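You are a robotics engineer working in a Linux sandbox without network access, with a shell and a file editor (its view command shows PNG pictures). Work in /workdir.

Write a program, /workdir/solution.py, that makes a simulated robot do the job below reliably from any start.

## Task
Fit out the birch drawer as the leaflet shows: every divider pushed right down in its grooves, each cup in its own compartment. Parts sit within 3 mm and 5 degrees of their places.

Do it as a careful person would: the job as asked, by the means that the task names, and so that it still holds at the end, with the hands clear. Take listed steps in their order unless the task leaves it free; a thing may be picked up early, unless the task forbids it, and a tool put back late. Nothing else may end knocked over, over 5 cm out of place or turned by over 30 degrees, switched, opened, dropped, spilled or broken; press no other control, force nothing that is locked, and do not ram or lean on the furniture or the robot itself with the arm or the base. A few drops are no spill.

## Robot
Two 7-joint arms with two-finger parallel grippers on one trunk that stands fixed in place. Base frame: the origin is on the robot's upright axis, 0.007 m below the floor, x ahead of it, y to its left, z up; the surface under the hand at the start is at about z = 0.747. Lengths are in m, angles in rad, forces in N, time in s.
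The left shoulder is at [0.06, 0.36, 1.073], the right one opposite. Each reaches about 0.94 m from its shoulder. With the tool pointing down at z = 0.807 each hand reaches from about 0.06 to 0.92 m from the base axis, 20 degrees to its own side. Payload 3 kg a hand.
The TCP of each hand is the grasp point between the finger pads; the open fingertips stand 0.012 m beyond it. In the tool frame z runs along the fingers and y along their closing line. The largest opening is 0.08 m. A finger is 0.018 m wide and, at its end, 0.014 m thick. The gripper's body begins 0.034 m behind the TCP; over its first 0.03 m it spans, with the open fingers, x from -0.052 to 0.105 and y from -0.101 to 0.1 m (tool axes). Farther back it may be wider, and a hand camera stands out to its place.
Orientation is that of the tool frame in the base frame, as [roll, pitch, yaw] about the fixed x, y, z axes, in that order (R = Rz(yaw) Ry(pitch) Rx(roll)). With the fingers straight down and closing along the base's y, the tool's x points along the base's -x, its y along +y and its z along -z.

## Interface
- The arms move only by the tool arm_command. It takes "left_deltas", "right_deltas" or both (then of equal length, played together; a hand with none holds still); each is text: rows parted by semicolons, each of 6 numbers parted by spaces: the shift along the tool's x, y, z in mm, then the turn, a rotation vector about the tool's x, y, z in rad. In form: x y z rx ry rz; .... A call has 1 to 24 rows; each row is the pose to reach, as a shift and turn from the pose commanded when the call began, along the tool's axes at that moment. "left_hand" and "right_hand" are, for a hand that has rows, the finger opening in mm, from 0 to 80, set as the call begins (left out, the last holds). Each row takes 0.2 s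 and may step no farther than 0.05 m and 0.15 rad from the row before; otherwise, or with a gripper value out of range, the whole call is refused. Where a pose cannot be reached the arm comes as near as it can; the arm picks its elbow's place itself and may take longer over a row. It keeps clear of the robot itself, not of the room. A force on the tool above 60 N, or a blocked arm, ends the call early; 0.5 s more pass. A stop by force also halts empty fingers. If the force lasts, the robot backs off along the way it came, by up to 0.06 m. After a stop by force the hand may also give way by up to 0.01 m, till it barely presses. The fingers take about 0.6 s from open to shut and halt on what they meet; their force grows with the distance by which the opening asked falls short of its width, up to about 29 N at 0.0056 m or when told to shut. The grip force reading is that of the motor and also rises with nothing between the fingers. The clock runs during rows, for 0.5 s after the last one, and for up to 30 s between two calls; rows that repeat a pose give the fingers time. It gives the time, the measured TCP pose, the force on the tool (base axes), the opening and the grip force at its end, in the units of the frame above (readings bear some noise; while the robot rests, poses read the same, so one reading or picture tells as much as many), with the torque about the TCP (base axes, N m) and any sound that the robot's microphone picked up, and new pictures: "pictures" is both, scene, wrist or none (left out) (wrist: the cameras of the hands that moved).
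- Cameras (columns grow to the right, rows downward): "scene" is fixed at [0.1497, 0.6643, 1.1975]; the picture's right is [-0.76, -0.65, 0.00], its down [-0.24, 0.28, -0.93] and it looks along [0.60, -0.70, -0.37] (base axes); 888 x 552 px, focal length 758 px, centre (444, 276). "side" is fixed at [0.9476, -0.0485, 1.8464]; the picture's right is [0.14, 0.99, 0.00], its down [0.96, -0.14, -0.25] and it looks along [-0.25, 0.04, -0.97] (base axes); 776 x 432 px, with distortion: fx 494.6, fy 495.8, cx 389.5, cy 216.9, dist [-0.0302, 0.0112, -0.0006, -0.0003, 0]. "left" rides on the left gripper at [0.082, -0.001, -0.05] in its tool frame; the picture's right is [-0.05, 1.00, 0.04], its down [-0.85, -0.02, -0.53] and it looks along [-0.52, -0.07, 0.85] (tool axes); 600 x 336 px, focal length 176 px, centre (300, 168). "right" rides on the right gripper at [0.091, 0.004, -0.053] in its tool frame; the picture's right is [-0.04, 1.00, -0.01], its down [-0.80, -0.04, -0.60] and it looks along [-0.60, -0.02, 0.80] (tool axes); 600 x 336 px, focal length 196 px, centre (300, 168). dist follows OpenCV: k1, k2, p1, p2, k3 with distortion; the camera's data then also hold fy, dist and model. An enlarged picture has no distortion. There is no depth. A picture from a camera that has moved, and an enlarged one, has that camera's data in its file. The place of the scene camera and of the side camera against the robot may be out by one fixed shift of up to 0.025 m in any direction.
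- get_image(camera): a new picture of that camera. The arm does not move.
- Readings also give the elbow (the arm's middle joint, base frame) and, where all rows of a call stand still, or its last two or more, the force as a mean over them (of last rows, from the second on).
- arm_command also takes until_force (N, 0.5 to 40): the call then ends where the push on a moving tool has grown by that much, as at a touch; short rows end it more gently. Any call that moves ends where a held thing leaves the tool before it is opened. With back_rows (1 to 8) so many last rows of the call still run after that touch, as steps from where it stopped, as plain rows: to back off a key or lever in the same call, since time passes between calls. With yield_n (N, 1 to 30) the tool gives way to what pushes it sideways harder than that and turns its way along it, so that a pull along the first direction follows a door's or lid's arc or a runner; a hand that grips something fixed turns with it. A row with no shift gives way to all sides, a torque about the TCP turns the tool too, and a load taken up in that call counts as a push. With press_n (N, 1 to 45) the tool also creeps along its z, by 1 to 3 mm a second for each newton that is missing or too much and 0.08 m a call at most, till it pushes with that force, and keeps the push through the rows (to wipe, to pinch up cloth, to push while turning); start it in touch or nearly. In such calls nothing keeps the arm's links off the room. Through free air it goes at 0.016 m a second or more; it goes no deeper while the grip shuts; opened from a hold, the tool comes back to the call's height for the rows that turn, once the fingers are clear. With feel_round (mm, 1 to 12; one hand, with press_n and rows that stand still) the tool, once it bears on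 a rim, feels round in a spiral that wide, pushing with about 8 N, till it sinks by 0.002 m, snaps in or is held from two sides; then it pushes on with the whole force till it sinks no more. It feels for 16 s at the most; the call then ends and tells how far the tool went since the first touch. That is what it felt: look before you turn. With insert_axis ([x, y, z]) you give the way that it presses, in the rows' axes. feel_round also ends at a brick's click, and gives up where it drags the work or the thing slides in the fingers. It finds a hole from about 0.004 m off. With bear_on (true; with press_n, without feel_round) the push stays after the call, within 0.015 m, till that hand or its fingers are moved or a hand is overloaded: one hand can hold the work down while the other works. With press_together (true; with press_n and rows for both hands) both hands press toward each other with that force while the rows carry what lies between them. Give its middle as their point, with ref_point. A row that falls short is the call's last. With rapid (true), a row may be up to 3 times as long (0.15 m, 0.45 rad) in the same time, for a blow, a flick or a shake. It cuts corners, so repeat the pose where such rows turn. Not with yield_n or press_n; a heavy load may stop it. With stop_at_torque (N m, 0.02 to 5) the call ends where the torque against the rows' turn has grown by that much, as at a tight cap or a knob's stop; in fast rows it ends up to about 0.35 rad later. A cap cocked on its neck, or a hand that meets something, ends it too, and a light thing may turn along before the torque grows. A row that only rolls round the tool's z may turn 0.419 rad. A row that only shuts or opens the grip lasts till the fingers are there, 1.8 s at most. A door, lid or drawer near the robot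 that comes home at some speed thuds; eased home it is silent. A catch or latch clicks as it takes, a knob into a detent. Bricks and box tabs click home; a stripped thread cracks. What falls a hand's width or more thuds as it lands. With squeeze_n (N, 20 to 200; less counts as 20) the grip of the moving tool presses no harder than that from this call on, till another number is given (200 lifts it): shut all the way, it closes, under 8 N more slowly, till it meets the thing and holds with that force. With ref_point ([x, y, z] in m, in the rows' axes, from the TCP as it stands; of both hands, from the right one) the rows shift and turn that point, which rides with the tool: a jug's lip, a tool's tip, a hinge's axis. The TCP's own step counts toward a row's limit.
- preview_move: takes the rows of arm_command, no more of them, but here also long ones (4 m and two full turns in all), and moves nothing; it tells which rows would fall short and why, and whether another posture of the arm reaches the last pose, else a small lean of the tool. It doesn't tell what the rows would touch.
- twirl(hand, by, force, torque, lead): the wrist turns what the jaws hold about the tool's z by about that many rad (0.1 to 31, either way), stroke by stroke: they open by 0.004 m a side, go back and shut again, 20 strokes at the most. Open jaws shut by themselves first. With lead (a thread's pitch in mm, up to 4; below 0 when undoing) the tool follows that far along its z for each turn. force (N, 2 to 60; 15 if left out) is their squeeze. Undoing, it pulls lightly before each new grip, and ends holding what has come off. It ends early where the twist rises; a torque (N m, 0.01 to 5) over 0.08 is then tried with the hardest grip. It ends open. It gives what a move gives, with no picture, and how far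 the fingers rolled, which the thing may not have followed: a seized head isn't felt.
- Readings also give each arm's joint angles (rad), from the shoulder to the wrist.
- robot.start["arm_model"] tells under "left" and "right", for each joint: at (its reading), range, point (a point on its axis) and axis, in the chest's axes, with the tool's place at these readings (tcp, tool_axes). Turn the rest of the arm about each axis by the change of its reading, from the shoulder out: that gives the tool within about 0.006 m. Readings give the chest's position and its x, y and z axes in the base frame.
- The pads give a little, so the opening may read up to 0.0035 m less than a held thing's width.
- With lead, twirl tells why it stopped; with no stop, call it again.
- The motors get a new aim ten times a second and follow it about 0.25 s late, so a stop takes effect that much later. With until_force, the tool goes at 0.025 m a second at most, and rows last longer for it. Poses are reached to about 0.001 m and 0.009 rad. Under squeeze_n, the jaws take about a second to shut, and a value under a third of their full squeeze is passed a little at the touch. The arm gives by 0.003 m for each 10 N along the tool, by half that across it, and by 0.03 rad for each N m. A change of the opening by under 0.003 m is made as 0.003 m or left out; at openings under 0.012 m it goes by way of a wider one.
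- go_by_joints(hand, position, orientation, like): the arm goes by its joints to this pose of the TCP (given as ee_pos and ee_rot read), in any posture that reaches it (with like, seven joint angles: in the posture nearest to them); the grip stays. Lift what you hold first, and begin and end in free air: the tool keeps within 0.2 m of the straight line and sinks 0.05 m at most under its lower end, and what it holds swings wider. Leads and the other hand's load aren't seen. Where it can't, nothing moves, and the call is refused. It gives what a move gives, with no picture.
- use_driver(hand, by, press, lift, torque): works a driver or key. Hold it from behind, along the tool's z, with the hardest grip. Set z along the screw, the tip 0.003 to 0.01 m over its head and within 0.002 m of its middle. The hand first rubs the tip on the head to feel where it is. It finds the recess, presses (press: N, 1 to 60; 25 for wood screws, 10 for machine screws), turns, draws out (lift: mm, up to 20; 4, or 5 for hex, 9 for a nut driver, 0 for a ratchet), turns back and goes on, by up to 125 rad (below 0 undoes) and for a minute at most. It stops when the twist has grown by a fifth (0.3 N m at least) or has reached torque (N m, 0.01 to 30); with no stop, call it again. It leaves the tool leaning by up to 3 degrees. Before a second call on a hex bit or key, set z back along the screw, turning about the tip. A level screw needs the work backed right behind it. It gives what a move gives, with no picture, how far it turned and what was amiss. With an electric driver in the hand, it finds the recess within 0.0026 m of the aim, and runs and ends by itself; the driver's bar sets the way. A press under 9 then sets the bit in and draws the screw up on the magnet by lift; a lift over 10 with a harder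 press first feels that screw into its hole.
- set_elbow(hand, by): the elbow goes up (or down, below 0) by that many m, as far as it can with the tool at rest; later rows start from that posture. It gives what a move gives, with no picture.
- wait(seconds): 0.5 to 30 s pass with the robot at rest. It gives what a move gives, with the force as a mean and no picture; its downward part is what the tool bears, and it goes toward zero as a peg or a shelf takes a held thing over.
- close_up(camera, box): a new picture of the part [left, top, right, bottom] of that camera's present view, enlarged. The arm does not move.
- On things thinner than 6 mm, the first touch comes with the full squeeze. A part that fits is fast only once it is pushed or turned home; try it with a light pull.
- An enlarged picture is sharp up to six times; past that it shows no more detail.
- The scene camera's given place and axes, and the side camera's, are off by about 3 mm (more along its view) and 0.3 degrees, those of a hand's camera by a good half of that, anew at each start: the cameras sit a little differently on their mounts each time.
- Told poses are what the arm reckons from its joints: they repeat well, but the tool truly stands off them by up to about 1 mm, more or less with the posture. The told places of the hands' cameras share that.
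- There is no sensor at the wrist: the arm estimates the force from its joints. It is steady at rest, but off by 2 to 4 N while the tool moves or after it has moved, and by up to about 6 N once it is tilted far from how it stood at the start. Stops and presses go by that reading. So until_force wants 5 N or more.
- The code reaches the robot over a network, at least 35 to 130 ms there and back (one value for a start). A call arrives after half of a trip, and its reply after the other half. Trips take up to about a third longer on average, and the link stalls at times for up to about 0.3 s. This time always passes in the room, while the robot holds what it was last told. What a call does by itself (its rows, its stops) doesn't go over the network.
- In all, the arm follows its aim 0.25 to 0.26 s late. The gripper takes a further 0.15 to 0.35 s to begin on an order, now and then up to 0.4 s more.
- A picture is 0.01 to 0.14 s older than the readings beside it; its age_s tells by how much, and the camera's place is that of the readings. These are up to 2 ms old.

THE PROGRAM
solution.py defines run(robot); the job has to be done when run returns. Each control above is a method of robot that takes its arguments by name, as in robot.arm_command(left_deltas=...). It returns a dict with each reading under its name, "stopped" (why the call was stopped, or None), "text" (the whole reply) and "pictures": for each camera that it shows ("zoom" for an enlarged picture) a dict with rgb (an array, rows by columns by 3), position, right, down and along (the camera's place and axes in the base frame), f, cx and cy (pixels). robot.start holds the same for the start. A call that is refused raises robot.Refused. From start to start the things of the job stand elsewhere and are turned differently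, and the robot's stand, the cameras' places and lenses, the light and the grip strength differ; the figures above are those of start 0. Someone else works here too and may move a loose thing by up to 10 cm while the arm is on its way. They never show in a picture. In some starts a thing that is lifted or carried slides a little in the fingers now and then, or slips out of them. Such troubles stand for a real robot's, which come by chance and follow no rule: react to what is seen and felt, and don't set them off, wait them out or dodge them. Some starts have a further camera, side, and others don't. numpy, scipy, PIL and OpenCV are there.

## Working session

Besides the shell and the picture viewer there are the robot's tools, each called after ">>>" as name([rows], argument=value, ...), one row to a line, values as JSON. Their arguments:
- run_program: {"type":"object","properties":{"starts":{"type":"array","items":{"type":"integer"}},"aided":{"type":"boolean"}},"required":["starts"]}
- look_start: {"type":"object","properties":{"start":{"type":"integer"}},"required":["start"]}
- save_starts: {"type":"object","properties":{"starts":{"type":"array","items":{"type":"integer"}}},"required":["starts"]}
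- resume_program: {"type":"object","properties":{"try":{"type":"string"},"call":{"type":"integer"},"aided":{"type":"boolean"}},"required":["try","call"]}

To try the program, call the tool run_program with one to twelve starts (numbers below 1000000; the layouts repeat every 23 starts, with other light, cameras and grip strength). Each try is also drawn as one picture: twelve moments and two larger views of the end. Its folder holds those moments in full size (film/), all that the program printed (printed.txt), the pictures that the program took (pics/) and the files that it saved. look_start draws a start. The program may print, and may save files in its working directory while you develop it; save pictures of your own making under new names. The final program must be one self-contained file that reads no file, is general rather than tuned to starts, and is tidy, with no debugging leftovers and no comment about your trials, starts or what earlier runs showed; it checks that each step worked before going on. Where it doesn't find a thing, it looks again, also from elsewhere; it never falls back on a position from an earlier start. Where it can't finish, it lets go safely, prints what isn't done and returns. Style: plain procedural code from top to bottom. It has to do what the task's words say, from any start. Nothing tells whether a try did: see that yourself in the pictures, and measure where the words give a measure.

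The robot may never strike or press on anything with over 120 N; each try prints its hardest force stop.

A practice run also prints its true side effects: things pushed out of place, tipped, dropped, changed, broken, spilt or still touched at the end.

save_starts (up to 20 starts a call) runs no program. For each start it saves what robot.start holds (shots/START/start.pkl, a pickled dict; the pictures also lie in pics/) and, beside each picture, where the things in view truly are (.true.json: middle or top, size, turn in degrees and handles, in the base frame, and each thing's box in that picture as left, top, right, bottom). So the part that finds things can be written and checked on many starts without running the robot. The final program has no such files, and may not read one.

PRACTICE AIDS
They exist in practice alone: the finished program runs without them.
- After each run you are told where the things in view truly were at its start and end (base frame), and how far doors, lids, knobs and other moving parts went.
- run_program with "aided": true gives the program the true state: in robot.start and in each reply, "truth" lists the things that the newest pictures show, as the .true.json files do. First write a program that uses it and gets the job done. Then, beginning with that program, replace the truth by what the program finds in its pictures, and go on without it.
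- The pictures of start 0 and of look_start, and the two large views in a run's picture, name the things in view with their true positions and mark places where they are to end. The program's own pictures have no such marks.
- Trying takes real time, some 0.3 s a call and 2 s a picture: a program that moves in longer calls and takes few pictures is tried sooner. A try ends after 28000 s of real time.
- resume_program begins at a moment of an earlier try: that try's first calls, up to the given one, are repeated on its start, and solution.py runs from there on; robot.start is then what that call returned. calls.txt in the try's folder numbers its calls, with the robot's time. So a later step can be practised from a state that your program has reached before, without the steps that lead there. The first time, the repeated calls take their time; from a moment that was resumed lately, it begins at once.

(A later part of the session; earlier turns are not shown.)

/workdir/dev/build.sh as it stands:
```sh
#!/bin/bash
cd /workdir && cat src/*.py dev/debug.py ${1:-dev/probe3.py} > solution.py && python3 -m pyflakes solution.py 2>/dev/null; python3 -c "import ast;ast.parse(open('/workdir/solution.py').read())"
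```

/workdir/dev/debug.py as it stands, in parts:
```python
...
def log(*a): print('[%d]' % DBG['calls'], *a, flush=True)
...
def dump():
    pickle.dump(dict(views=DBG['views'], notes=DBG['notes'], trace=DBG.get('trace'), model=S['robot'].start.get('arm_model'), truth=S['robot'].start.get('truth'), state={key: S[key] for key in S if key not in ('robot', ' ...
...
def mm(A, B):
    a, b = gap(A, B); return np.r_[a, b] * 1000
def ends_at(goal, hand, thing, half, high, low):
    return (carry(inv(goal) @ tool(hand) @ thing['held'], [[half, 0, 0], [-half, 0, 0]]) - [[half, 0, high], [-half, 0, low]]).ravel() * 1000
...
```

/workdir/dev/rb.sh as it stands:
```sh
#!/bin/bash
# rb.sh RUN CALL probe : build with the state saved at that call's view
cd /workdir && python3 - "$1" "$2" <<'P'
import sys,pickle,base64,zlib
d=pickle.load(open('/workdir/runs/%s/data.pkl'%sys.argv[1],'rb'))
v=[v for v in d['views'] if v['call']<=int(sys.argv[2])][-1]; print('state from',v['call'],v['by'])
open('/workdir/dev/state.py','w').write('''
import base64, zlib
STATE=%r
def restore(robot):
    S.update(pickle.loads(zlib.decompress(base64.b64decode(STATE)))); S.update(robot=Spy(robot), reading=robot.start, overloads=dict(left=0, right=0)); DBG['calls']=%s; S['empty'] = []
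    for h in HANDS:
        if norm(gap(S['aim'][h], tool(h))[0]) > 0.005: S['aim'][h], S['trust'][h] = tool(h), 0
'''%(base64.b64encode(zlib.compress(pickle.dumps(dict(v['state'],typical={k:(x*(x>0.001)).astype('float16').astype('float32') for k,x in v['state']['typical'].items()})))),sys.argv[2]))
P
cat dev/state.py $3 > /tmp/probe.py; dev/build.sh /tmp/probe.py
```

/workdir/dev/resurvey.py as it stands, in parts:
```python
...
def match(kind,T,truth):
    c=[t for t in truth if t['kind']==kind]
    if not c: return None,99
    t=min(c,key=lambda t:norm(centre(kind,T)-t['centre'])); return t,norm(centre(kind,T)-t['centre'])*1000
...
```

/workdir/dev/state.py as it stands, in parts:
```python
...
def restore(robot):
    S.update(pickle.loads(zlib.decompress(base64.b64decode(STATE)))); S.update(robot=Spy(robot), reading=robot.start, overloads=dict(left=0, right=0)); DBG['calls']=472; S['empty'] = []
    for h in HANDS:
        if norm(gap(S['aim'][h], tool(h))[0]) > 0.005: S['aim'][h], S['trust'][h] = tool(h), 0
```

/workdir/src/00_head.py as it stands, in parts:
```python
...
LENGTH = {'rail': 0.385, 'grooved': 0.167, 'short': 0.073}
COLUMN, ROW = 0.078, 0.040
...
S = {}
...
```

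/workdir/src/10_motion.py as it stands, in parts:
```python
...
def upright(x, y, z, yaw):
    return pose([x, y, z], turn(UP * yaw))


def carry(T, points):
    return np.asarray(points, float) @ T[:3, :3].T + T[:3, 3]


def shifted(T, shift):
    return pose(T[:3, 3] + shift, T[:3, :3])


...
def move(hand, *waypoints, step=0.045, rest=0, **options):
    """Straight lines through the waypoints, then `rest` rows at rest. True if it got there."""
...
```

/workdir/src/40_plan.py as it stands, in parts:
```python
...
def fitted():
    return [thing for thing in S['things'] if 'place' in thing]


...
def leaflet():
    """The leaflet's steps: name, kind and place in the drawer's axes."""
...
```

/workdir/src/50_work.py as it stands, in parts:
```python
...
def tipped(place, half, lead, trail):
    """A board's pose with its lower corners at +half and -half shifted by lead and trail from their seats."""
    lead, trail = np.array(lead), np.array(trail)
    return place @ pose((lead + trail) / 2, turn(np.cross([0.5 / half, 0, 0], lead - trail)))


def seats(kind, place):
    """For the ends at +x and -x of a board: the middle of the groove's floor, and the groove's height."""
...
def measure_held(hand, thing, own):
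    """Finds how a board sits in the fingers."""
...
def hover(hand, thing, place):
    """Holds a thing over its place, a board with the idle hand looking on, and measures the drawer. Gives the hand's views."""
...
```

View /workdir/dev/a3.png

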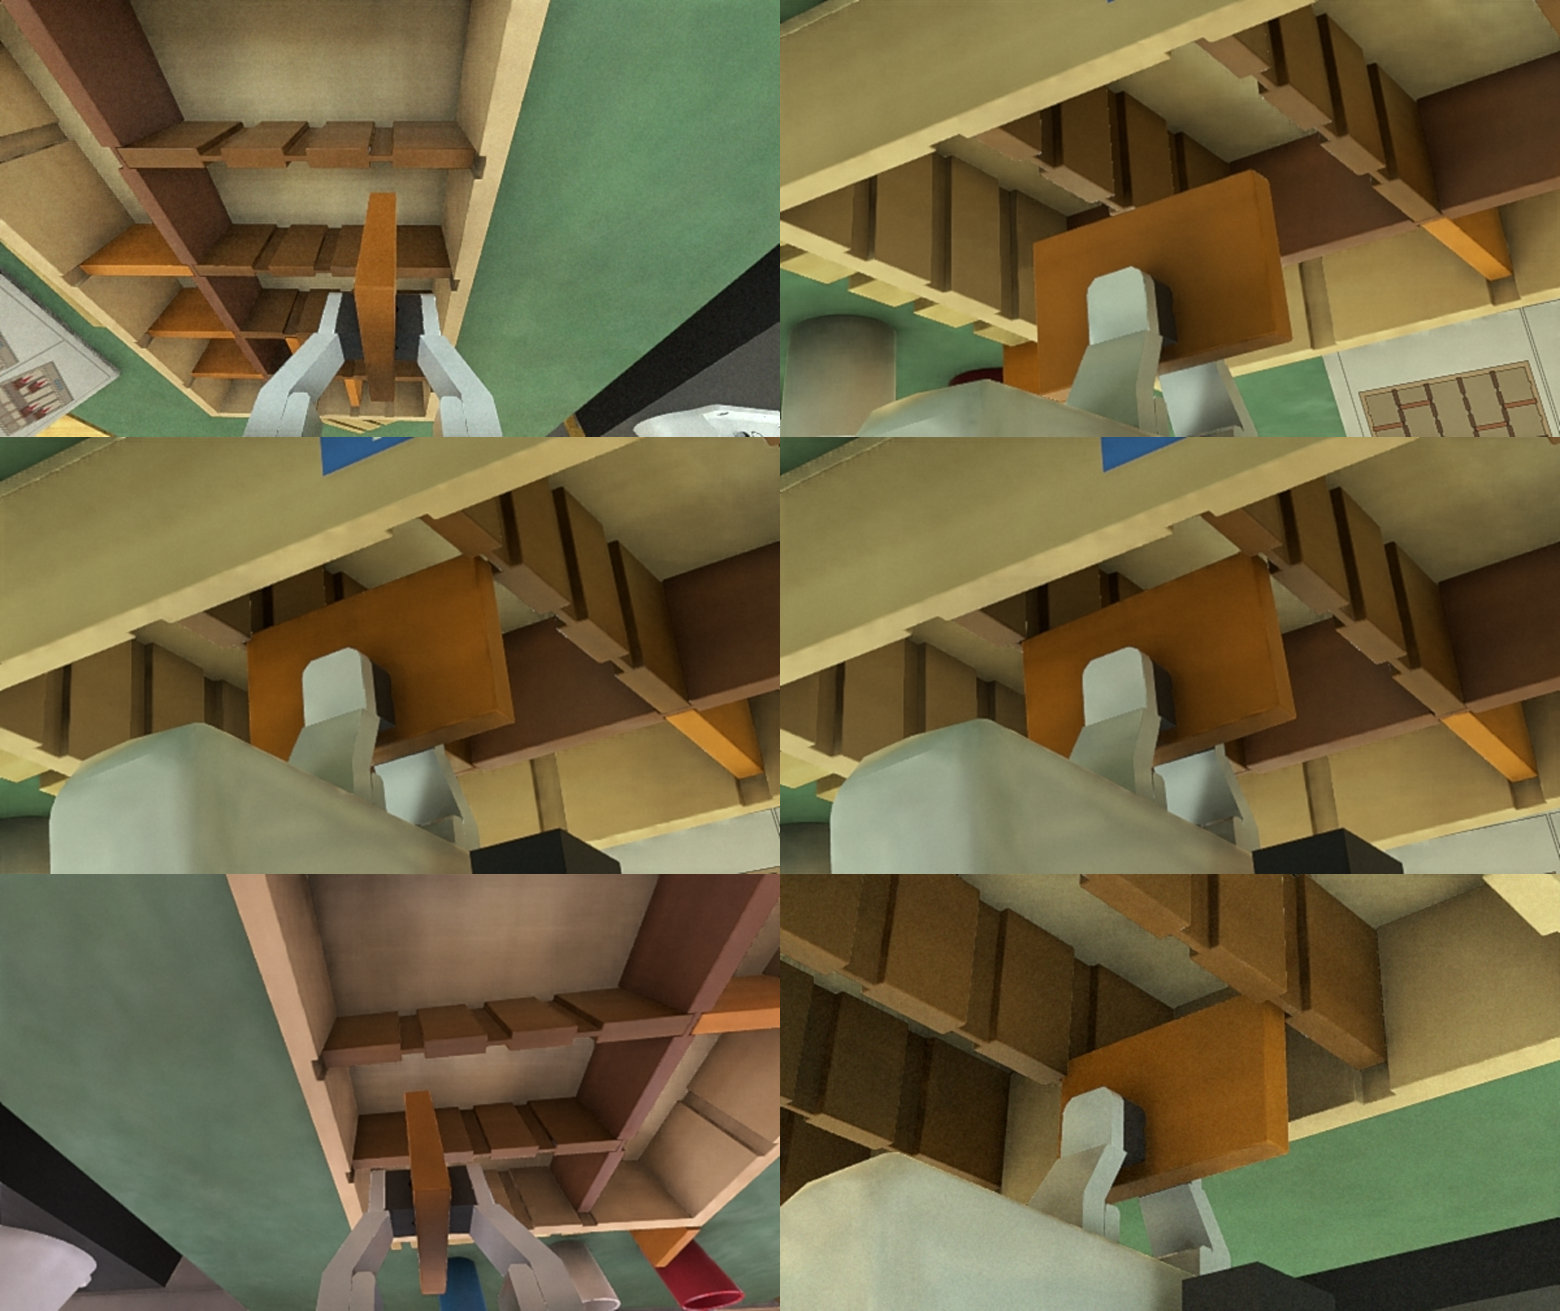

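```bash
cd /workdir && cat > dev/c8.py <<'E'
import re,glob,numpy as np
rows=[]
for f in sorted(glob.glob('/workdir/runs/0[4-6]*/printed.txt')):
    L=open(f).read().split('\n'); name=None; cur={}
    for i,l in enumerate(L):
        m=re.match(r'\[(\d+)\] (.*) direct (\w+)',l)
        if m: name=m[2]+' '+m[3][0]
        m=re.match(r'\[(\d+)\] +(A|B|D|D2|seat) \[(.*?)\]',l)
        if m:
            cur[m[2]]=np.array(m[3].split(),float)
            if m[2]=='D2':
                nxt=' '.join(L[i+1:i+4]); dep=re.search(r'depth ([\d.-]+)',nxt)
                rows.append((f.split('/')[-2],int(m[1]),name,dict(cur),'MISS' if 'MISSED' in L[i+1] else dep and float(dep[1]), re.search(r'pushed (\d+)',nxt)))
import collections
print(collections.Counter(r[2] for r in rows))
for r in rows:
    c=r[3]
    if r[4]=='MISS' or (r[4] or 0)>30 or max(c['D'][[2,5]])>-3.3:
        print(r[0],r[1],r[2],'seat',c['seat'][:2],'B',c['B'][:3],'D',c['D'][[0,1,2,5]],'D2',c['D2'][[0,2,5]],r[4],r[5] and r[5][1])
E
python3 dev/c8.py | cut -c1-190
```

```text
Counter({'grooved divider l': 252, 'cross divider r': 151, 'back divider r': 107, 'rail r': 38, 'rail l': 37, 'back divider l': 34, 'grooved divider r': 13, 'cross divider l': 10})
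042_start139 737 cross divider r seat [-0.57 -1.56] B [ 0.73 -0.53 -2.54] D [ 1.25 -0.22 -2.95 -2.74] D2 [-0.68 -4.22 -3.11] 42.6 6
042_start139 773 cross divider r seat [ 0.48 -1.28] B [-0.78 -0.45 -2.64] D [ 0.45 -0.59 -2.68 -2.42] D2 [-0.63 -3.04 -2.28] 43.3 6
042_start140 151 rail l seat [-0.  0.] B [ 1.45 -1.28 -2.04] D [ 1.19 -0.35 -2.15 -5.55] D2 [  1.63  -0.68 -10.72] MISS None
042_start140 161 rail l seat [0. 0.] B [ 1.5  -0.61 -1.83] D [ 1.39 -0.29 -2.16 -6.13] D2 [ 2.95 -0.29 -8.48] MISS None
042_start140 171 rail l seat [-0. -0.] B [ 2.85  0.12 -1.86] D [ 1.69  0.63 -2.35 -5.74] D2 [  2.35  -0.23 -11.43] MISS None
042_start140 263 rail l seat [0. 0.] B [ 1.96 -0.36 -1.86] D [ 1.17  0.18 -2.16 -4.87] D2 [ 1.65 -0.26 -9.02] MISS None
042_start140 273 rail l seat [0. 0.] B [ 1.17 -1.1  -2.01] D [ 0.3   0.87 -2.51 -5.31] D2 [  1.36  -0.2  -11.24] MISS None
042_start149 930 cross divider r seat [-0.33 -1.46] B [ 0.64  0.07 -2.92] D [ 1.05  0.25 -2.73 -2.59] D2 [ 0.03 -2.8  -2.38] 7.4 1
044_start163 156 rail l seat [0. 0.] B [ 1.01 -1.   -4.34] D [ 0.29 -0.06 -5.83 -3.11] D2 [-3.96 -9.42 -0.12] MISS None
047_start184 312 grooved divider l seat [0.43 0.17] B [-0.31 -0.91 -0.3 ] D [ 2.03 -1.1  -6.5   1.42] D2 [ -1.59   0.07 -10.3 ] MISS None
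047_start184 620 cross divider r seat [-0.1  -0.94] B [ 0.66 -0.27 -3.35] D [ 1.57 -0.   -3.1  -3.18] D2 [ 0.73 -3.57 -3.28] 2.6 1
047_start186 456 cross divider r seat [ 0.32 -1.01] B [ 0.55 -0.18 -3.6 ] D [ 1.17 -0.28 -3.3  -3.32] D2 [ 1.32 -2.08 -2.88] 37.8 6
047_start191 425 cross divider r seat [ 0.   -0.23] B [-0.89 -0.41 -4.02] D [-1.040e+00  1.000e-02 -1.469e+01 -5.050e+00] D2 [-1.53 -9.44  0.71] MISS None
047_start191 469 cross divider r seat [ 0.94 -0.56] B [ 0.46  0.17 -3.06] D [ 1.13  0.18 -3.22 -3.14] D2 [ 0.63 -3.27 -2.28] 3.8 1
047_start191 500 cross divider r seat [ 0.39 -0.68] B [ 0.5   0.27 -3.83] D [ 1.02 -0.11 -3.59 -3.34] D2 [ 0.64 -3.31 -3.08] 35.6 5
047_start191 560 cross divider r seat [ 0.34 -0.47] B [ 1.74 -0.02 -3.2 ] D [ 1.71 -1.78 -5.8   2.79] D2 [ 3.93 -4.14 -0.16] MISS None
047_start191 568 cross divider r seat [ 0.43 -0.11] B [ 2.07  0.66 -3.55] D [ 1.63 -1.89 -6.05  2.69] D2 [ 2.76 -4.54  2.37] MISS None
047_start191 576 cross divider r seat [ 0.35 -0.39] B [ 2.13 -0.65 -3.51] D [ 1.99 -1.51 -6.98  1.48] D2 [ 3.27 -4.14  1.49] MISS None
047_start192 394 cross divider r seat [ 0.27 -1.25] B [ 0.03 -0.21 -3.35] D [ 1.04 -0.44 -3.23 -3.25] D2 [-0.24 -2.95 -2.5 ] 40.8 5
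047_start192 424 cross divider r seat [ 0.22 -1.32] B [-0.74 -0.15 -3.51] D [ 0.96 -0.09 -3.08 -2.75] D2 [ 0.75 -2.62 -2.47] 37.2 4
047_start193 416 cross divider r seat [-0.37 -0.98] B [-0.15 -1.01 -2.08] D [ 0.74 -0.96 -2.35 -2.41] D2 [-0.54 -2.87 -2.68] 41.5 9
047_start193 455 cross divider r seat [ 0.82 -1.39] B [-0.56 -0.64 -2.43] D [ 0.42 -0.17 -2.74 -2.42] D2 [ 0.02 -2.9  -2.59] 39.1 5
047_start194 68 rail l seat [-0.  0.] B [ 1.71 -0.81 -3.27] D [ 1.21 -0.29 -3.87 -2.45] D2 [ 0.93 -5.97 -0.95] MISS None
047_start194 466 cross divider r seat [ 0.26 -1.31] B [ 0.87  0.01 -2.33] D [ 0.82  0.02 -2.24 -2.06] D2 [-1.17 -2.77 -2.3 ] 36.5 4
047_start194 502 cross divider r seat [ 0.12 -1.06] B [ 0.84 -1.14 -2.07] D [ 1.1  -0.71 -2.62 -2.15] D2 [-1.45 -3.55 -2.87] 37.9 4
047_start195 508 cross divider r seat [-0.97  0.94] B [ 0.53 -0.13 -2.76] D [ 0.9   0.08 -2.84 -2.53] D2 [ 0.12 -2.65 -2.54] 43.6 11
047_start195 551 cross divider r seat [0.31 0.2 ] B [-0.65 -0.4  -2.46] D [ 0.32 -0.49 -3.11 -3.03] D2 [-0.31 -3.   -2.54] 43.1 10
049_start217 71 rail r seat [-0.  0.] B [ 1.21 -1.88 -2.46] D [ 0.82 -0.35 -4.37 -5.64] D2 [ 1.69 -0.92 -9.02] MISS None
049_start217 82 rail r seat [-0.  0.] B [ 0.72 -1.63 -2.72] D [ 0.32 -0.3  -5.12 -5.29] D2 [ 1.45 -0.84 -9.43] MISS None
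050_start230 181 grooved divider l seat [0.55 0.17] B [-1.02  0.11 -3.77] D [  0.12  -1.28 -11.38   0.74] D2 [  2.91 -13.22   0.  ] MISS None
055_start253 467 back divider l seat [-0.13  0.49] B [-0.79  0.03 -4.09] D [ -1.28   0.39 -14.69  -5.37] D2 [  6.96 -15.03   5.91] MISS None
055_start253 637 cross divider r seat [ 0.24 -1.2 ] B [-0.44 -0.42 -2.27] D [ 0.31 -0.32 -2.53 -2.48] D2 [-0.38 -2.44 -2.39] 37.0 10
055_start253 672 cross divider r seat [ 0.69 -1.23] B [-0.27 -0.73 -3.08] D [ 0.89 -0.19 -3.51 -2.96] D2 [ 0.48 -3.63 -3.02] 33.8 4
055_start254 386 cross divider r seat [-0.02 -1.37] B [-0.21 -0.82 -3.34] D [ 1.07 -0.22 -3.21 -3.02] D2 [ 0.44 -3.82 -2.65] 36.2 4
055_start254 415 cross divider r seat [ 0.35 -1.39] B [-0.07  0.03 -3.41] D [ 0.98 -0.05 -2.98 -2.92] D2 [ 0.44 -3.21 -2.75] 36.6 4
055_start255 331 cross divider r seat [ 0.14 -0.93] B [ 0.12  0.56 -3.79] D [ 0.61  0.41 -3.15 -3.17] D2 [-0.26 -3.22 -3.  ] 6.2 1
055_start256 334 cross divider r seat [ 0.69 -0.88] B [-0.18 -0.16 -3.11] D [ 1.28 -0.25 -3.32 -2.89] D2 [-0.05 -3.86 -3.26] 32.8 4
055_start256 363 cross divider r seat [ 0.41 -0.78] B [-0.29 -0.64 -2.41] D [ 1.19 -0.53 -2.81 -2.41] D2 [-0.21 -2.97 -2.64] 37.6 5
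055_start257 341 cross divider r seat [-0.46 -1.43] B [ 0.33 -0.28 -4.1 ] D [ 1.05 -0.38 -3.85 -3.71] D2 [ 0.74 -3.95 -3.92] 36.3 4
055_start258 331 cross divider r seat [ 0.31 -1.32] B [ 0.53 -0.01 -3.02] D [ 1.49 -0.42 -2.91 -3.36] D2 [-0.51 -3.6  -3.28] 7.0 1
055_start258 357 cross divider r seat [ 0.32 -0.98] B [ 1.13 -0.1  -3.76] D [ 1.49 -0.22 -3.01 -3.3 ] D2 [-1.05 -3.37 -3.33] 3.8 1
055_start261 883 cross divider r seat [ 0.28 -0.99] B [ 0.66  0.5  -3.12] D [ 1.12  0.36 -3.27 -3.19] D2 [ 0.72 -3.59 -2.97] 5.0 1
055_start262 433 cross divider r seat [-0.44 -1.01] B [ 0.17  0.25 -2.63] D [ 1.15  0.08 -2.97 -2.9 ] D2 [-0.37 -2.95 -2.86] 42.2 8
055_start262 761 cross divider r seat [ 0.32 -0.34] B [-0.61 -0.82 -2.7 ] D [ 0.84 -0.41 -2.71 -2.48] D2 [ 0.38 -3.42 -2.53] 40.0 7
055_start264 101 rail r seat [0. 0.] B [ 0.55  0.14 -2.85] D [ 0.52 -0.32 -2.36 -3.59] D2 [ 0.52 -2.03 -3.59] 35.9 3
056_start279 1029 cross divider r seat [ 0.23 -0.52] B [ 0.52 -0.01 -2.26] D [ 1.78 -0.14 -2.5  -2.09] D2 [ 0.77 -2.5  -2.04] 39.7 7
056_start283 370 back divider r seat [ 0.25 -0.41] B [-0.52  0.04 -3.14] D [ -0.87  -0.17 -12.64  -3.26] D2 [ -0.46 -13.35  -3.5 ] 4.6 1
056_start285 717 cross divider r seat [ 0.54 -1.27] B [ 1.02 -0.3  -3.31] D [ 1.33 -0.33 -3.44 -3.25] D2 [ 1.32 -3.47 -2.62] 3.7 1
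061_start289 368 cross divider r seat [ 0.03 -1.33] B [-0.25 -0.17 -2.36] D [ 0.84 -0.07 -2.89 -2.69] D2 [ 0.26 -2.78 -3.04] 39.6 5
061_start290 422 cross divider r seat [-0.06 -1.01] B [-0.2  -0.28 -2.6 ] D [ 0.87  0.17 -3.23 -2.89] D2 [-0.76 -3.34 -1.95] MISS None
061_start290 461 cross divider r seat [ 0.08 -0.95] B [ 0.62  0.04 -3.26] D [ 1.49 -0.33 -2.81 -2.65] D2 [ 0.2  -3.43 -2.42] 32.2 4
061_start292 381 cross divider r seat [ 0.07 -1.21] B [ 0.36  0.23 -3.19] D [ 1.28  0.11 -2.91 -2.61] D2 [ 0.65 -2.83 -2.51] 41.7 7
061_start292 413 cross divider r seat [ 0.05 -1.17] B [ 0.99 -0.42 -2.98] D [ 0.93 -0.04 -2.99 -2.71] D2 [ 1.12 -2.28 -2.24] 5.4 1
061_start294 341 cross divider r seat [ 0.67 -0.72] B [ 0.49  0.16 -3.37] D [ 1.14 -0.   -2.9  -2.9 ] D2 [ 0.74 -3.04 -2.43] 6.9 1
061_start294 367 cross divider r seat [ 0.43 -0.98] B [ 0.61  0.01 -3.36] D [ 1.01 -0.31 -3.17 -3.2 ] D2 [-0.14 -4.1  -3.21] 6.0 1
061_start295 384 cross divider r seat [ 0.33 -1.08] B [-0.12  0.24 -3.08] D [ 1.02 -0.11 -3.12 -3.07] D2 [ 0.46 -3.86 -3.07] 30.1 3
064_start301 336 cross divider r seat [ 0.5  -0.98] B [ 0.59  0.1  -3.18] D [ 1.8   0.11 -3.04 -3.3 ] D2 [ 0.84 -3.65 -3.54] 3.4 1
064_start308 458 cross divider r seat [-0.15 -1.02] B [-0.68 -0.43 -2.12] D [ 0.4   0.11 -2.28 -2.07] D2 [-1.11 -2.11 -1.87] MISS None
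064_start308 494 cross divider r seat [ 0.34 -1.01] B [-0.9  -0.26 -1.9 ] D [ 0.14 -0.24 -2.29 -2.1 ] D2 [-1.58 -3.08 -1.66] MISS None
064_start308 502 cross divider r seat [ 0.61 -1.18] B [-1.32 -0.23 -2.39] D [-0.32 -0.37 -2.41 -2.19] D2 [-1.39 -2.88 -1.87] MISS None
064_start308 510 cross divider r seat [ 0.62 -1.2 ] B [-0.53 -0.43 -3.67] D [ 1.49 -0.56 -2.38 -1.76] D2 [-2.17 -3.42 -0.33] MISS None
064_start308 861 cross divider l seat [-0.53 -1.32] B [-1.29  0.03 -1.52] D [ 0.15 -0.16 -2.32 -1.92] D2 [-0.59 -2.15 -1.64] MISS None
064_start308 869 cross divider l seat [-0.3  -1.53] B [-0.45  0.1  -1.81] D [ 0.05 -0.11 -2.16 -2.  ] D2 [-0.98 -2.11 -1.93] MISS None
064_start309 431 cross divider r seat [-0.41 -1.22] B [ 0.27 -0.12 -2.73] D [ 1.01 -0.56 -3.03 -2.82] D2 [ 0.55 -2.65 -1.8 ] MISS None
064_start309 439 cross divider r seat [ 0.77 -1.23] B [-0.29 -0.31 -2.69] D [ 0.65 -0.11 -2.7  -2.58] D2 [ 0.76 -2.9  -2.34] 41.3 9
064_start309 502 cross divider r seat [ 0.33 -1.01] B [-0.28 -0.35 -2.08] D [ 0.91 -0.64 -2.19 -2.01] D2 [-0.04 -2.64 -2.24] 41.1 10
064_start311 383 cross divider r seat [ 0.54 -1.12] B [ 0.92  0.31 -4.26] D [ 1.57  0.18 -3.21 -3.39] D2 [ 0.54 -3.93 -3.72] 5.4 1
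064_start311 409 cross divider r seat [ 0.44 -1.29] B [ 0.21 -0.2  -3.27] D [ 1.19 -0.65 -3.11 -2.77] D2 [-0.23 -3.26 -2.58] 40.4 5
```

```bash
cd /workdir && cat > dev/probe15.py <<'E'

def run(robot):
    restore(robot)
    try:
        thing = [t for t in S['things'] if 'held' in t][0]; hand = thing['hand']
        place = leaflet()[len(fitted())][2]
        if (S['drawer']['T'] @ place)[:3, 0] @ thing['T'][:3, 0] < 0: place = place @ upright(0, 0, 0, np.pi)
        for sign in (1, -1):
            measure_held(hand, thing, hover(hand, thing, place))
            half = LENGTH['short'] / 2 * S['scale']
            ends = np.array([[half, 0, 0], [-half, 0, 0]])
            (front, high), (back, _) = seats('short', place)
            goal = S['drawer']['T'] @ place
            goal = tipped(goal, half, *(carry(inv(goal), [front, back]) - ends))
            log('seat', mm(S['drawer']['T'] @ place, goal), goal[:3, 0], goal[:3, 1])
            half *= sign
            def at(along, lead, trail, a=0.0, b=0.0):
                along *= sign
                return tipped(goal, half, [along, a, lead], [along, b, trail]) @ inv(thing['held'])
            for along, lat in [(-1.4, l) for l in (0, 1, -1, 2, -2, 3.5, -3.5)] + [(a, 0) for a in (-3, -2.2, -0.6, 0.4, 1.4, 2.5)]:
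                a, l = along / 1000, lat / 1000
                move(hand, at(a, high + 0.002, high + 0.009, l, l), rest=1)
                e0 = ends_at(goal, hand, thing, half, high, high); f0 = np.array(S['reading'][hand + '_force'])
                move(hand, at(a, high - 0.0045, high + 0.0025, l, l), step=0.001, touching=True)
                log(sign, along, lat, e0[:3], ends_at(goal, hand, thing, half, high, high)[:3], S['reading'][hand + '_force'] - f0)
                move(hand, at(a, high + 0.002, high + 0.009, l, l), step=0.003, touching=True)
        measure_held(hand, thing, hover(hand, thing, place))
    finally:
        dump()
        print(' ' * 2500)
E
bash dev/rb.sh 064_start308 490 dev/probe15.py
```

```text
state from 490 side_views
```

>>> resume_program(try="064_start308", call=490, aided=true)

```text
start 308: the program crashed; ended at 890 s after 3 calls; force stops 3, the hardest at 61 N; side effects: none; picture: runs/065_start308/film.png
truly, at the start (base frame, m): birch drawer middle [0.666, -0.055, 0.777], turned -90.0 degrees; long drawer rail middle [0.878, -0.012, 0.775], turned 94.0 degrees; grooved divider middle [0.679, 0.34, 0.775], turned 142.0 degrees; grooved divider middle [0.65, 0.303, 0.775], turned 142.0 degrees; grooved divider middle [0.621, 0.267, 0.775], turned 142.0 degrees; grooved divider middle [0.592, 0.23, 0.775], turned 142.0 degrees; short divider middle [0.58, -0.34, 0.775], turned -90.0 degrees; short divider middle [0.624, -0.34, 0.775], turned -90.0 degrees; short divider middle [0.668, -0.339, 0.775], turned -90.0 degrees; short divider middle [0.711, -0.339, 0.775], turned -90.0 degrees; short divider middle [0.756, -0.347, 0.775], turned -90.0 degrees; short divider middle [0.798, -0.338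, 0.775], turned -90.0 degrees; short divider middle [0.842, -0.338, 0.775], turned -90.0 degrees; white organizer cup middle [0.745, -0.435, 0.778], turned -93.0 degrees; blue organizer cup middle [0.637, -0.476, 0.778], turned -40.0 degrees; red organizer cup middle [0.955, -0.438, 0.778], turned -64.0 degrees
truly, at the end (base frame, m): birch drawer middle [0.666, -0.055, 0.777], turned -90.0 degrees; long drawer rail middle [0.873, -0.008, 0.775], turned 94.0 degrees; grooved divider middle [0.64, -0.19, 0.775], turned -180.0 degrees; grooved divider middle [0.636, -0.102, 0.775], turned -180.0 degrees; grooved divider middle [0.643, -0.022, 0.775], turned -180.0 degrees; grooved divider middle [0.642, 0.062, 0.775], turned 179.0 degrees; short divider middle [0.581, -0.34, 0.775], turned -89.0 degrees; short divider middle [0.624, -0.34, 0.775], turned -90.0 degrees; short divider middle [0.668, -0.339, 0.775], turned -90.0 degrees; short divider middle [0.711, -0.339, 0.775], turned -90.0 degrees; short divider middle [0.755, -0.347, 0.775], turned -90.0 degrees; short divider middle [0.798, -0.338, 0.775], turned -90.0 degrees; short divider middle [0.842, -0.338, 0.775], turned -90.0 degrees; white organizer cup middle [0.745, -0.435, 0.778], turned -93.0 degrees; blue organizer cup middle [0.637, -0.476, 0.778], turned -40.0 degrees; red organizer cup middle [0.955, -0.438, 0.778], turned -64.0 degrees
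                                                                                                                                                                                                                                                                                                                                                                                                                                                                                                                                                                                                                                                                                                                                                                                                                                                                                                                                                                                                                                                                                                                                                                                                                                                                                                                                                                                                                                                                                                                                                                                                                                                                                                                                                                                                                                                                                     
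Traceback (most recent call last):
  File "solution.py", line 1989, in run
    measure_held(hand, thing, hover(hand, thing, place))
    ~~~~~~~~~~~~^^^^^^^^^^^^^^^^^^^^^^^^^^^^^^^^^^^^^^^^
  File "solution.py", line 1598, in measure_held
    need(holds(hand, thing['span']), 'the part slipped out')
    ~~~~^^^^^^^^^^^^^^^^^^^^^^^^^^^^^^^^^^^^^^^^^^^^^^^^^^^^
  File "solution.py", line 1324, in need
    raise Setback(trouble)
<run_path>.Setback: the part slipped out
```

```bash
cd /workdir && grep -v '^ *$' runs/065_start308/printed.txt | cut -c1-200
```

```text
[493]    drawer [-5.3   6.47  1.56 -1.9   1.7  -6.16] 0.64
Traceback (most recent call last):
  File "solution.py", line 1989, in run
    measure_held(hand, thing, hover(hand, thing, place))
    ~~~~~~~~~~~~^^^^^^^^^^^^^^^^^^^^^^^^^^^^^^^^^^^^^^^^
  File "solution.py", line 1598, in measure_held
    need(holds(hand, thing['span']), 'the part slipped out')
    ~~~~^^^^^^^^^^^^^^^^^^^^^^^^^^^^^^^^^^^^^^^^^^^^^^^^^^^^
  File "solution.py", line 1324, in need
    raise Setback(trouble)
<run_path>.Setback: the part slipped out
```

```bash
cd /workdir && bash dev/rb.sh 064_start309 427 dev/probe15.py
```

```text
state from 427 side_views
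```

>>> resume_program(try="064_start309", call=427, aided=true)

```text
start 309: the program ran to its end; ended at 904 s after 90 calls; force stops 0; side effects: org stop4 is still touched; picture: runs/066_start309/film.png
truly, at the start (base frame, m): birch drawer middle [0.646, -0.02, 0.763], turned -95.0 degrees; long drawer rail middle [0.874, 0.018, 0.761], turned 95.0 degrees; grooved divider middle [0.713, 0.383, 0.761], turned 179.0 degrees; grooved divider middle [0.712, 0.338, 0.761], turned 179.0 degrees; grooved divider middle [0.711, 0.292, 0.761], turned 179.0 degrees; grooved divider middle [0.71, 0.247, 0.761], turned 179.0 degrees; short divider middle [0.44, -0.302, 0.761], turned -94.0 degrees; short divider middle [0.482, -0.305, 0.761], turned -94.0 degrees; short divider middle [0.524, -0.3, 0.761], turned -93.0 degrees; short divider middle [0.566, -0.31, 0.761], turned -94.0 degrees; short divider middle [0.608, -0.319, 0.761], turned -92.0 degrees; short divider middle [0.651, -0.316, 0.761], turned -94.0 degrees; short divider middle [0.693, -0.318, 0.761], turned -94.0 degrees; white organizer cup middle [0.785, -0.329, 0.764], turned -82.0 degrees; blue organizer cup middle [0.788, -0.404, 0.764], turned -5.0 degrees; red organizer cup middle [0.679, -0.471, 0.764], turned -61.0 degrees
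truly, at the end (base frame, m): birch drawer middle [0.648, -0.02, 0.763], turned -96.0 degrees; long drawer rail middle [0.696, -0.026, 0.761], turned 84.0 degrees; grooved divider middle [0.598, -0.134, 0.761], turned 174.0 degrees; grooved divider middle [0.607, -0.056, 0.761], turned 174.0 degrees; grooved divider middle [0.614, 0.022, 0.761], turned 174.0 degrees; grooved divider middle [0.622, 0.1, 0.761], turned 174.0 degrees; short divider middle [0.747, 0.088, 0.761], turned 175.0 degrees; short divider middle [0.739, 0.009, 0.761], turned 175.0 degrees; short divider middle [0.731, -0.069, 0.761], turned 174.0 degrees; short divider middle [0.626, 0.14, 0.761], turned -95.0 degrees; short divider middle [0.657, 0.057, 0.835], turned -96.0 degrees; short divider middle [0.651, -0.315, 0.761], turned -94.0 degrees; short divider middle [0.694, -0.318, 0.761], turned -94.0 degrees; white organizer cup middle [0.785, -0.329, 0.764], turned -82.0 degrees; blue organizer cup middle [0.788, -0.404, 0.764], turned -5.0 degrees; red organizer cup middle [0.679, -0.471, 0.764], turned -61.0 degrees
```

```bash
cd /workdir && grep -v '^ *$' runs/066_start309/printed.txt | cut -c1-200
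```

```text
[430]    drawer [-0.08  0.05 -0.12  0.28  0.18  0.36] 0.97
[431]    register [ 0.87 -1.25  0.16  0.17 -0.13  0.48]
[431]    part [-0.79 -0.08  0.56  0.12 -2.85  1.89] 0.72
[431] seat [-0.47 -1.25 -0.   -0.   -0.   -1.62] [0.1 1.  0. ] [-1.   0.1  0. ]
[433] 1 -1.4 0 [-2.16  0.32  1.24] [-1.58 -0.23 -2.67] [-1.5 -2.3  3.7]
[436] 1 -1.4 1 [-1.23  1.32  1.73] [-1.08  0.24 -2.84] [-0.1 -0.4  4. ]
[439] 1 -1.4 -1 [-1.34 -1.33  2.07] [-0.31 -0.43 -2.37] [-3.1  0.1  3.1]
[442] 1 -1.4 2 [-1.79  1.32  1.76] [-1.36  0.83 -2.34] [0.5 0.  4.1]
[445] 1 -1.4 -2 [-1.8  -1.67  2.17] [-2.17 -3.33 -2.17] [ 0.4 -1.8  4.6]
[448] 1 -1.4 3.5 [-1.39  3.29  2.46] [-1.63  2.35 -2.07] [ 0.6 -1.8  4.7]
[451] 1 -1.4 -3.5 [-1.7  -3.68  1.87] [-2.11 -3.17 -5.26] [-0.7 -3.   0.7]
[454] 1 -3 0 [-3.37 -0.12  1.77] [-3.25 -0.32 -4.33] [-0.2  0.   1.1]
[457] 1 -2.2 0 [-1.93 -0.38  1.87] [-2.05 -0.3  -4.73] [-0.3  1.5  0.7]
[460] 1 -0.6 0 [-0.21 -0.51  1.86] [-0.16 -0.25 -2.57] [-0.7  0.3  4. ]
[463] 1 0.4 0 [ 1.06 -0.18  2.26] [ 1.    0.2  -2.67] [ 0.  -0.6  2.9]
[466] 1 1.4 0 [ 1.03 -0.06  1.93] [ 1.71 -0.2  -2.6 ] [-1.   0.1  2.4]
[469] 1 2.5 0 [2.91 0.23 1.93] [ 2.62 -0.18 -3.  ] [-1.  -1.4  4.6]
[473]    drawer [ 0.14 -0.23  0.21 -0.45  0.03  0.37] 0.97
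[474]    register [ 1.19 -0.85 -0.5   0.72  0.19 -1.07]
[474]    part [ 0.06 -0.01  0.21 -0.05  3.09 -0.09] 0.82
[474] seat [ 0.82 -1.13 -0.    0.   -0.   -1.72] [0.1 1.  0. ] [-1.   0.1  0. ]
[476] -1 -1.4 0 [1.68 0.07 2.01] [ 1.78 -0.18 -2.89] [-0.7  0.5  3.4]
[479] -1 -1.4 1 [2.37 1.46 2.57] [ 2.1   1.12 -2.63] [-0.6  2.4  4.4]
[482] -1 -1.4 -1 [ 1.72 -1.12  1.58] [ 1.88 -0.52 -3.15] [1.2 0.7 3. ]
[485] -1 -1.4 2 [1.2  2.08 2.68] [ 2.15  2.62 -4.82] [-1.3  1.1  0.2]
[488] -1 -1.4 -2 [ 1.47 -1.71  2.18] [ 1.8  -1.98 -4.72] [ 1.  -0.9  0.4]
[491] -1 -1.4 3.5 [1.59 3.13 2.18] [ 1.85  3.59 -5.43] [-0.7  0.6  0.1]
[494] -1 -1.4 -3.5 [ 1.24 -3.44  1.68] [ 1.89 -3.84 -4.82] [0.5 0.5 1.2]
[497] -1 -3 0 [3.51 0.   1.88] [ 3.51 -0.   -4.22] [0.1 1.1 1.2]
[500] -1 -2.2 0 [ 2.44 -0.3   1.68] [ 2.41 -0.01 -3.82] [0.3 1.2 0.5]
[503] -1 -0.6 0 [ 1.21 -0.02  2.08] [ 0.92  0.05 -2.95] [-0.3 -0.2  3.9]
[506] -1 0.4 0 [-0.17 -0.36  2.28] [-0.19  0.14 -2.65] [ 0.1 -1.9  2.3]
[509] -1 1.4 0 [-1.3  -0.07  2.38] [-1.02  0.36 -2.55] [0.4 0.4 2.7]
[512] -1 2.5 0 [-2.22  0.04  2.58] [-2.09 -0.05 -2.45] [-1.3 -1.3  3.3]
[516]    drawer [-0.11  0.18 -0.09  0.24  0.3  -0.25] 0.98
[517]    register [ 1.32 -1.56 -0.18  0.57  1.87  0.39]
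[517]    part [ 0.08  0.01 -0.36 -0.32  0.3  -0.21] 0.73
```

```bash
cd /workdir && python3 - <<'E'
s=open('/workdir/dev/probe15.py').read()
s=s.replace("for sign in (1, -1):\n","base = place\n        for row, sign in ((0, 1), (0, -1), (1, 1), (2, 1)):\n            place = shifted(base, [-row * ROW * S['scale'], 0, 0])\n")
s=s.replace("[(-1.4, l) for l in (0, 1, -1, 2, -2, 3.5, -3.5)] + [(a, 0) for a in (-3, -2.2, -0.6, 0.4, 1.4, 2.5)]","[(-0.3, l) for l in (0, 0.6, -0.6, 1.2, -1.2, 1.8, -1.8, 2.4, -2.4, 3, -3, 7)]")
open('/workdir/dev/probe16.py','w').write(s)
E
bash dev/rb.sh 064_start309 427 dev/probe16.py
```

```text
state from 427 side_views
```

>>> resume_program(try="064_start309", call=427, aided=true)

```text
start 309: the program ran to its end; ended at 1010 s after 165 calls; force stops 0; side effects: org stop4 is still touched; picture: runs/067_start309/film.png
truly, at the start (base frame, m): birch drawer middle [0.646, -0.02, 0.763], turned -95.0 degrees; long drawer rail middle [0.874, 0.018, 0.761], turned 95.0 degrees; grooved divider middle [0.713, 0.383, 0.761], turned 179.0 degrees; grooved divider middle [0.712, 0.338, 0.761], turned 179.0 degrees; grooved divider middle [0.711, 0.292, 0.761], turned 179.0 degrees; grooved divider middle [0.71, 0.247, 0.761], turned 179.0 degrees; short divider middle [0.44, -0.302, 0.761], turned -94.0 degrees; short divider middle [0.482, -0.305, 0.761], turned -94.0 degrees; short divider middle [0.524, -0.3, 0.761], turned -93.0 degrees; short divider middle [0.566, -0.31, 0.761], turned -94.0 degrees; short divider middle [0.608, -0.319, 0.761], turned -92.0 degrees; short divider middle [0.651, -0.316, 0.761], turned -94.0 degrees; short divider middle [0.693, -0.318, 0.761], turned -94.0 degrees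; white organizer cup middle [0.785, -0.329, 0.764], turned -82.0 degrees; blue organizer cup middle [0.788, -0.404, 0.764], turned -5.0 degrees; red organizer cup middle [0.679, -0.471, 0.764], turned -61.0 degrees
truly, at the end (base frame, m): birch drawer middle [0.645, -0.021, 0.763], turned -95.0 degrees; long drawer rail middle [0.693, -0.026, 0.761], turned 85.0 degrees; grooved divider middle [0.596, -0.135, 0.761], turned 174.0 degrees; grooved divider middle [0.604, -0.057, 0.761], turned 175.0 degrees; grooved divider middle [0.611, 0.021, 0.761], turned 175.0 degrees; grooved divider middle [0.618, 0.099, 0.761], turned 175.0 degrees; short divider middle [0.743, 0.088, 0.761], turned 175.0 degrees; short divider middle [0.735, 0.01, 0.761], turned 175.0 degrees; short divider middle [0.728, -0.069, 0.761], turned 175.0 degrees; short divider middle [0.621, 0.139, 0.761], turned -94.0 degrees; short divider middle [0.573, 0.065, 0.834], turned -95.0 degrees; short divider middle [0.651, -0.315, 0.761], turned -94.0 degrees; short divider middle [0.694, -0.318, 0.761], turned -94.0 degrees; white organizer cup middle [0.785, -0.329, 0.764], turned -82.0 degrees; blue organizer cup middle [0.788, -0.404, 0.764], turned -5.0 degrees; red organizer cup middle [0.679, -0.471, 0.764], turned -61.0 degrees
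```

```bash
cd /workdir && grep -v '^ *$' runs/067_start309/printed.txt | cut -c1-200
```

```text
[430]    drawer [-0.16  0.06  0.1   0.32  0.04  0.52] 0.97
[431]    register [ 1.13 -1.07 -0.54  0.09  0.5  -1.11]
[431]    part [-0.98 -0.1   0.56 -0.19 -2.52  1.69] 0.78
[431] seat [-0.51 -1.19 -0.   -0.   -0.   -2.71] [0.1  0.99 0.  ] [-0.99  0.1   0.  ]
[433] 1 -0.3 0 [-0.41 -0.04  1.38] [-0.17 -0.33 -2.92] [-0.9 -2.4  3. ]
[436] 1 -0.3 0.6 [-0.54  0.44  1.48] [-0.51 -0.17 -2.96] [-0.6 -0.9  5.2]
[439] 1 -0.3 -0.6 [-0.38 -0.15  1.38] [-0.18 -0.44 -2.76] [-1.9  0.   4.3]
[442] 1 -0.3 1.2 [-0.23  1.28  1.68] [ 0.03  0.38 -2.96] [-0.1  0.7  2.9]
[445] 1 -0.3 -1.2 [-0.71 -0.88  1.88] [ 0.12 -0.32 -1.99] [-2.4  0.5  4.5]
[448] 1 -0.3 1.8 [0.07 1.04 2.44] [-0.38  0.54 -2.96] [-0.5 -0.1  4.4]
[451] 1 -0.3 -1.8 [-0.04 -1.85  1.84] [ 0.7  -1.47 -1.13] [-2.8  0.   6.6]
[454] 1 -0.3 2.4 [-0.71  1.8   2.04] [-0.18  1.22 -2.69] [1.3 0.4 2.1]
[457] 1 -0.3 -2.4 [-0.19 -2.37  1.85] [ 0.83 -2.93 -0.43] [ 0.4 -0.1  5.9]
[460] 1 -0.3 3 [-0.64  3.08  2.34] [ 0.08  1.68 -2.39] [0.4 1.5 4.3]
[463] 1 -0.3 -3 [-0.83 -2.97  2.05] [ 0.47 -4.11 -0.46] [-1.6 -2.1  6.1]
[466] 1 -0.3 7 [0.11 6.63 1.68] [ 0.7   6.29 -0.7 ] [-1.6 -0.7  6.1]
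[470]    drawer [-0.07 -0.44 -0.31 -0.39 -0.04  1.78] 0.97
[471]    register [ 0.39 -0.99  0.19  0.58  0.43  0.27]
[471]    part [ 0.23 -0.    0.94  0.58  3.37  0.07] 0.62
[471] seat [-0.51 -1.27 -0.   -0.   -0.   -1.19] [0.1 1.  0. ] [-1.   0.1  0. ]
[473] -1 -0.3 0 [ 0.36 -0.25  2.18] [ 0.69 -0.19 -1.98] [0.2 0.  4.5]
[476] -1 -0.3 0.6 [0.42 0.68 2.12] [ 0.52  0.03 -1.74] [-0.9  1.1  5.5]
[479] -1 -0.3 -0.6 [ 0.06 -0.86  1.62] [ 0.82 -0.3  -1.81] [-2.4 -0.3  7.7]
[482] -1 -0.3 1.2 [0.17 1.16 2.12] [ 0.25  0.67 -1.94] [ 0.2 -0.9  5.8]
[485] -1 -0.3 -1.2 [ 0.34 -0.63  1.02] [ 0.42 -0.45 -1.48] [-3.6 -0.3  5.1]
[488] -1 -0.3 1.8 [0.33 1.54 1.92] [ 0.39  0.58 -1.98] [ 0.4 -0.2  5.5]
[491] -1 -0.3 -1.8 [-0.03 -1.98  1.32] [ 1.35 -1.78 -1.18] [0.1 3.  5. ]
[494] -1 -0.3 2.4 [0.5  1.89 2.02] [ 0.25  1.71 -2.24] [ 1.  -0.3  4.9]
[497] -1 -0.3 -2.4 [ 0.03 -2.57  1.72] [ 1.72 -2.55 -1.48] [1.5 2.6 5.7]
[500] -1 -0.3 3 [0.66 3.32 2.02] [ 0.52  1.66 -1.71] [ 1.3 -1.4  4.4]
[503] -1 -0.3 -3 [ 0.76 -2.8   2.82] [ 1.21 -3.5  -1.18] [0.2 2.5 3.8]
[506] -1 -0.3 7 [0.61 6.58 3.25] [ 1.82  7.19 -1.72] [2.3 2.5 4.9]
[510]    drawer [-1.81 -0.17  0.38  0.02 -0.98  3.67] 0.94
[511]    register [ 0.89 -1.22 -0.31 -0.2   0.09 -1.15]
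[511]    part [-0.37  0.02  0.12 -0.01  2.11  1.36] 0.72
[511] seat [-0.24 -1.08 -0.    0.   -0.    4.59] [0.09 1.   0.  ] [-1.    0.09 -0.  ]
[513] 1 -0.3 0 [-0.86  0.3   2.  ] [-0.94 -0.49 -1.87] [ 0.9 -0.7  4.6]
[516] 1 -0.3 0.6 [-0.76  0.34  2.4 ] [-0.52 -0.49 -1.94] [-1.3 -1.5  4.9]
[519] 1 -0.3 -0.6 [-0.18 -0.51  1.6 ] [ 0.09 -0.83 -1.97] [-2.  -0.7  4.1]
[522] 1 -0.3 1.2 [-0.69  1.14  2.63] [-0.11  0.35 -2.74] [0.3 0.7 5.6]
[525] 1 -0.3 -1.2 [-0.24 -1.05  2.1 ] [ 0.01 -0.75 -1.28] [-1.3 -0.9  7.2]
[528] 1 -0.3 1.8 [-0.17  1.6   2.1 ] [-1.05  1.08 -3.6 ] [ 0.9 -0.3  0.8]
[531] 1 -0.3 -1.8 [-0.86 -1.91  2.19] [ 0.18 -1.21 -0.64] [-2.4 -0.6  6.6]
[534] 1 -0.3 2.4 [-0.39  2.51  2.06] [-0.1   1.11 -1.87] [1.5 0.7 5.2]
[537] 1 -0.3 -2.4 [-0.58 -2.64  2.13] [ 0.78 -2.95  0.42] [ 1.4 -1.1  6.6]
[540] 1 -0.3 3 [-0.47  3.    2.63] [-0.2   1.06 -2.08] [ 1.2 -1.1  5.2]
[543] 1 -0.3 -3 [-0.78 -3.08  1.69] [ 0.59 -3.56  0.29] [-0.4 -1.1  6.2]
[546] 1 -0.3 7 [-0.81  6.55  2.8 ] [ 0.14  6.17 -0.01] [-2.3 -1.   6.8]
[551]    drawer [-1.13  0.31 -0.28 -0.13 -2.28  3.93] 0.97
[552]    register [-0.17 -2.57 -0.03  1.32  2.95 -4.89]
[552]    part [ 0.75 -0.01 -0.03  0.47  0.25 -1.11] 0.68
[552] seat [-0.05 -1.19 -0.   -0.    0.    2.09] [0.09 1.   0.  ] [-1.    0.09 -0.  ]
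[554] 1 -0.3 0 [-0.74  0.7   2.09] [ 0.19 -0.48 -1.72] [ 0.5 -1.1  5.1]
[557] 1 -0.3 0.6 [0.08 0.28 2.05] [ 0.22  0.19 -2.02] [1.1 0.4 4. ]
[560] 1 -0.3 -0.6 [-0.65 -0.61  1.85] [-0.36 -0.69 -1.79] [ 0.5 -2.7  4.7]
[563] 1 -0.3 1.2 [-0.12  1.34  2.15] [ 0.18  0.28 -1.75] [1.  0.6 4.4]
[566] 1 -0.3 -1.2 [-0.43 -0.9   1.75] [ 0.24 -0.84 -2.12] [-1.3 -0.4  3.6]
[569] 1 -0.3 1.8 [-0.13  1.44  2.55] [-0.07  0.33 -1.38] [1.8 0.  5.4]
[572] 1 -0.3 -1.8 [-0.87 -1.5   1.95] [-0.21 -1.08 -1.59] [-3.1  0.3  5. ]
[575] 1 -0.3 2.4 [-0.29  2.12  2.96] [-0.05  0.56 -1.45] [ 0.5 -0.2  4.9]
[578] 1 -0.3 -2.4 [-0.77 -2.2   1.88] [ 0.79 -1.27 -1.42] [-2.1 -2.   5.8]
[581] 1 -0.3 3 [-0.26  3.07  2.16] [0.98 2.88 0.46] [ 0.  -1.6  6.2]
[584] 1 -0.3 -3 [-0.64 -2.99  1.94] [ 0.96 -2.2  -0.42] [-2.4 -2.5  5.8]
[587] 1 -0.3 7 [-0.66  6.94  2.4 ] [-1.07  5.97 -0.4 ] [-2.3 -3.2  7.8]
[591]    drawer [-0.04 -0.2   0.08 -0.48 -0.29 -0.33] 0.95
[592]    register [-0.86 -2.44 -0.03  0.46  0.84 -2.43]
[592]    part [ 0.03  0.   -0.25 -0.02 -9.25 -1.22] 0.77
```

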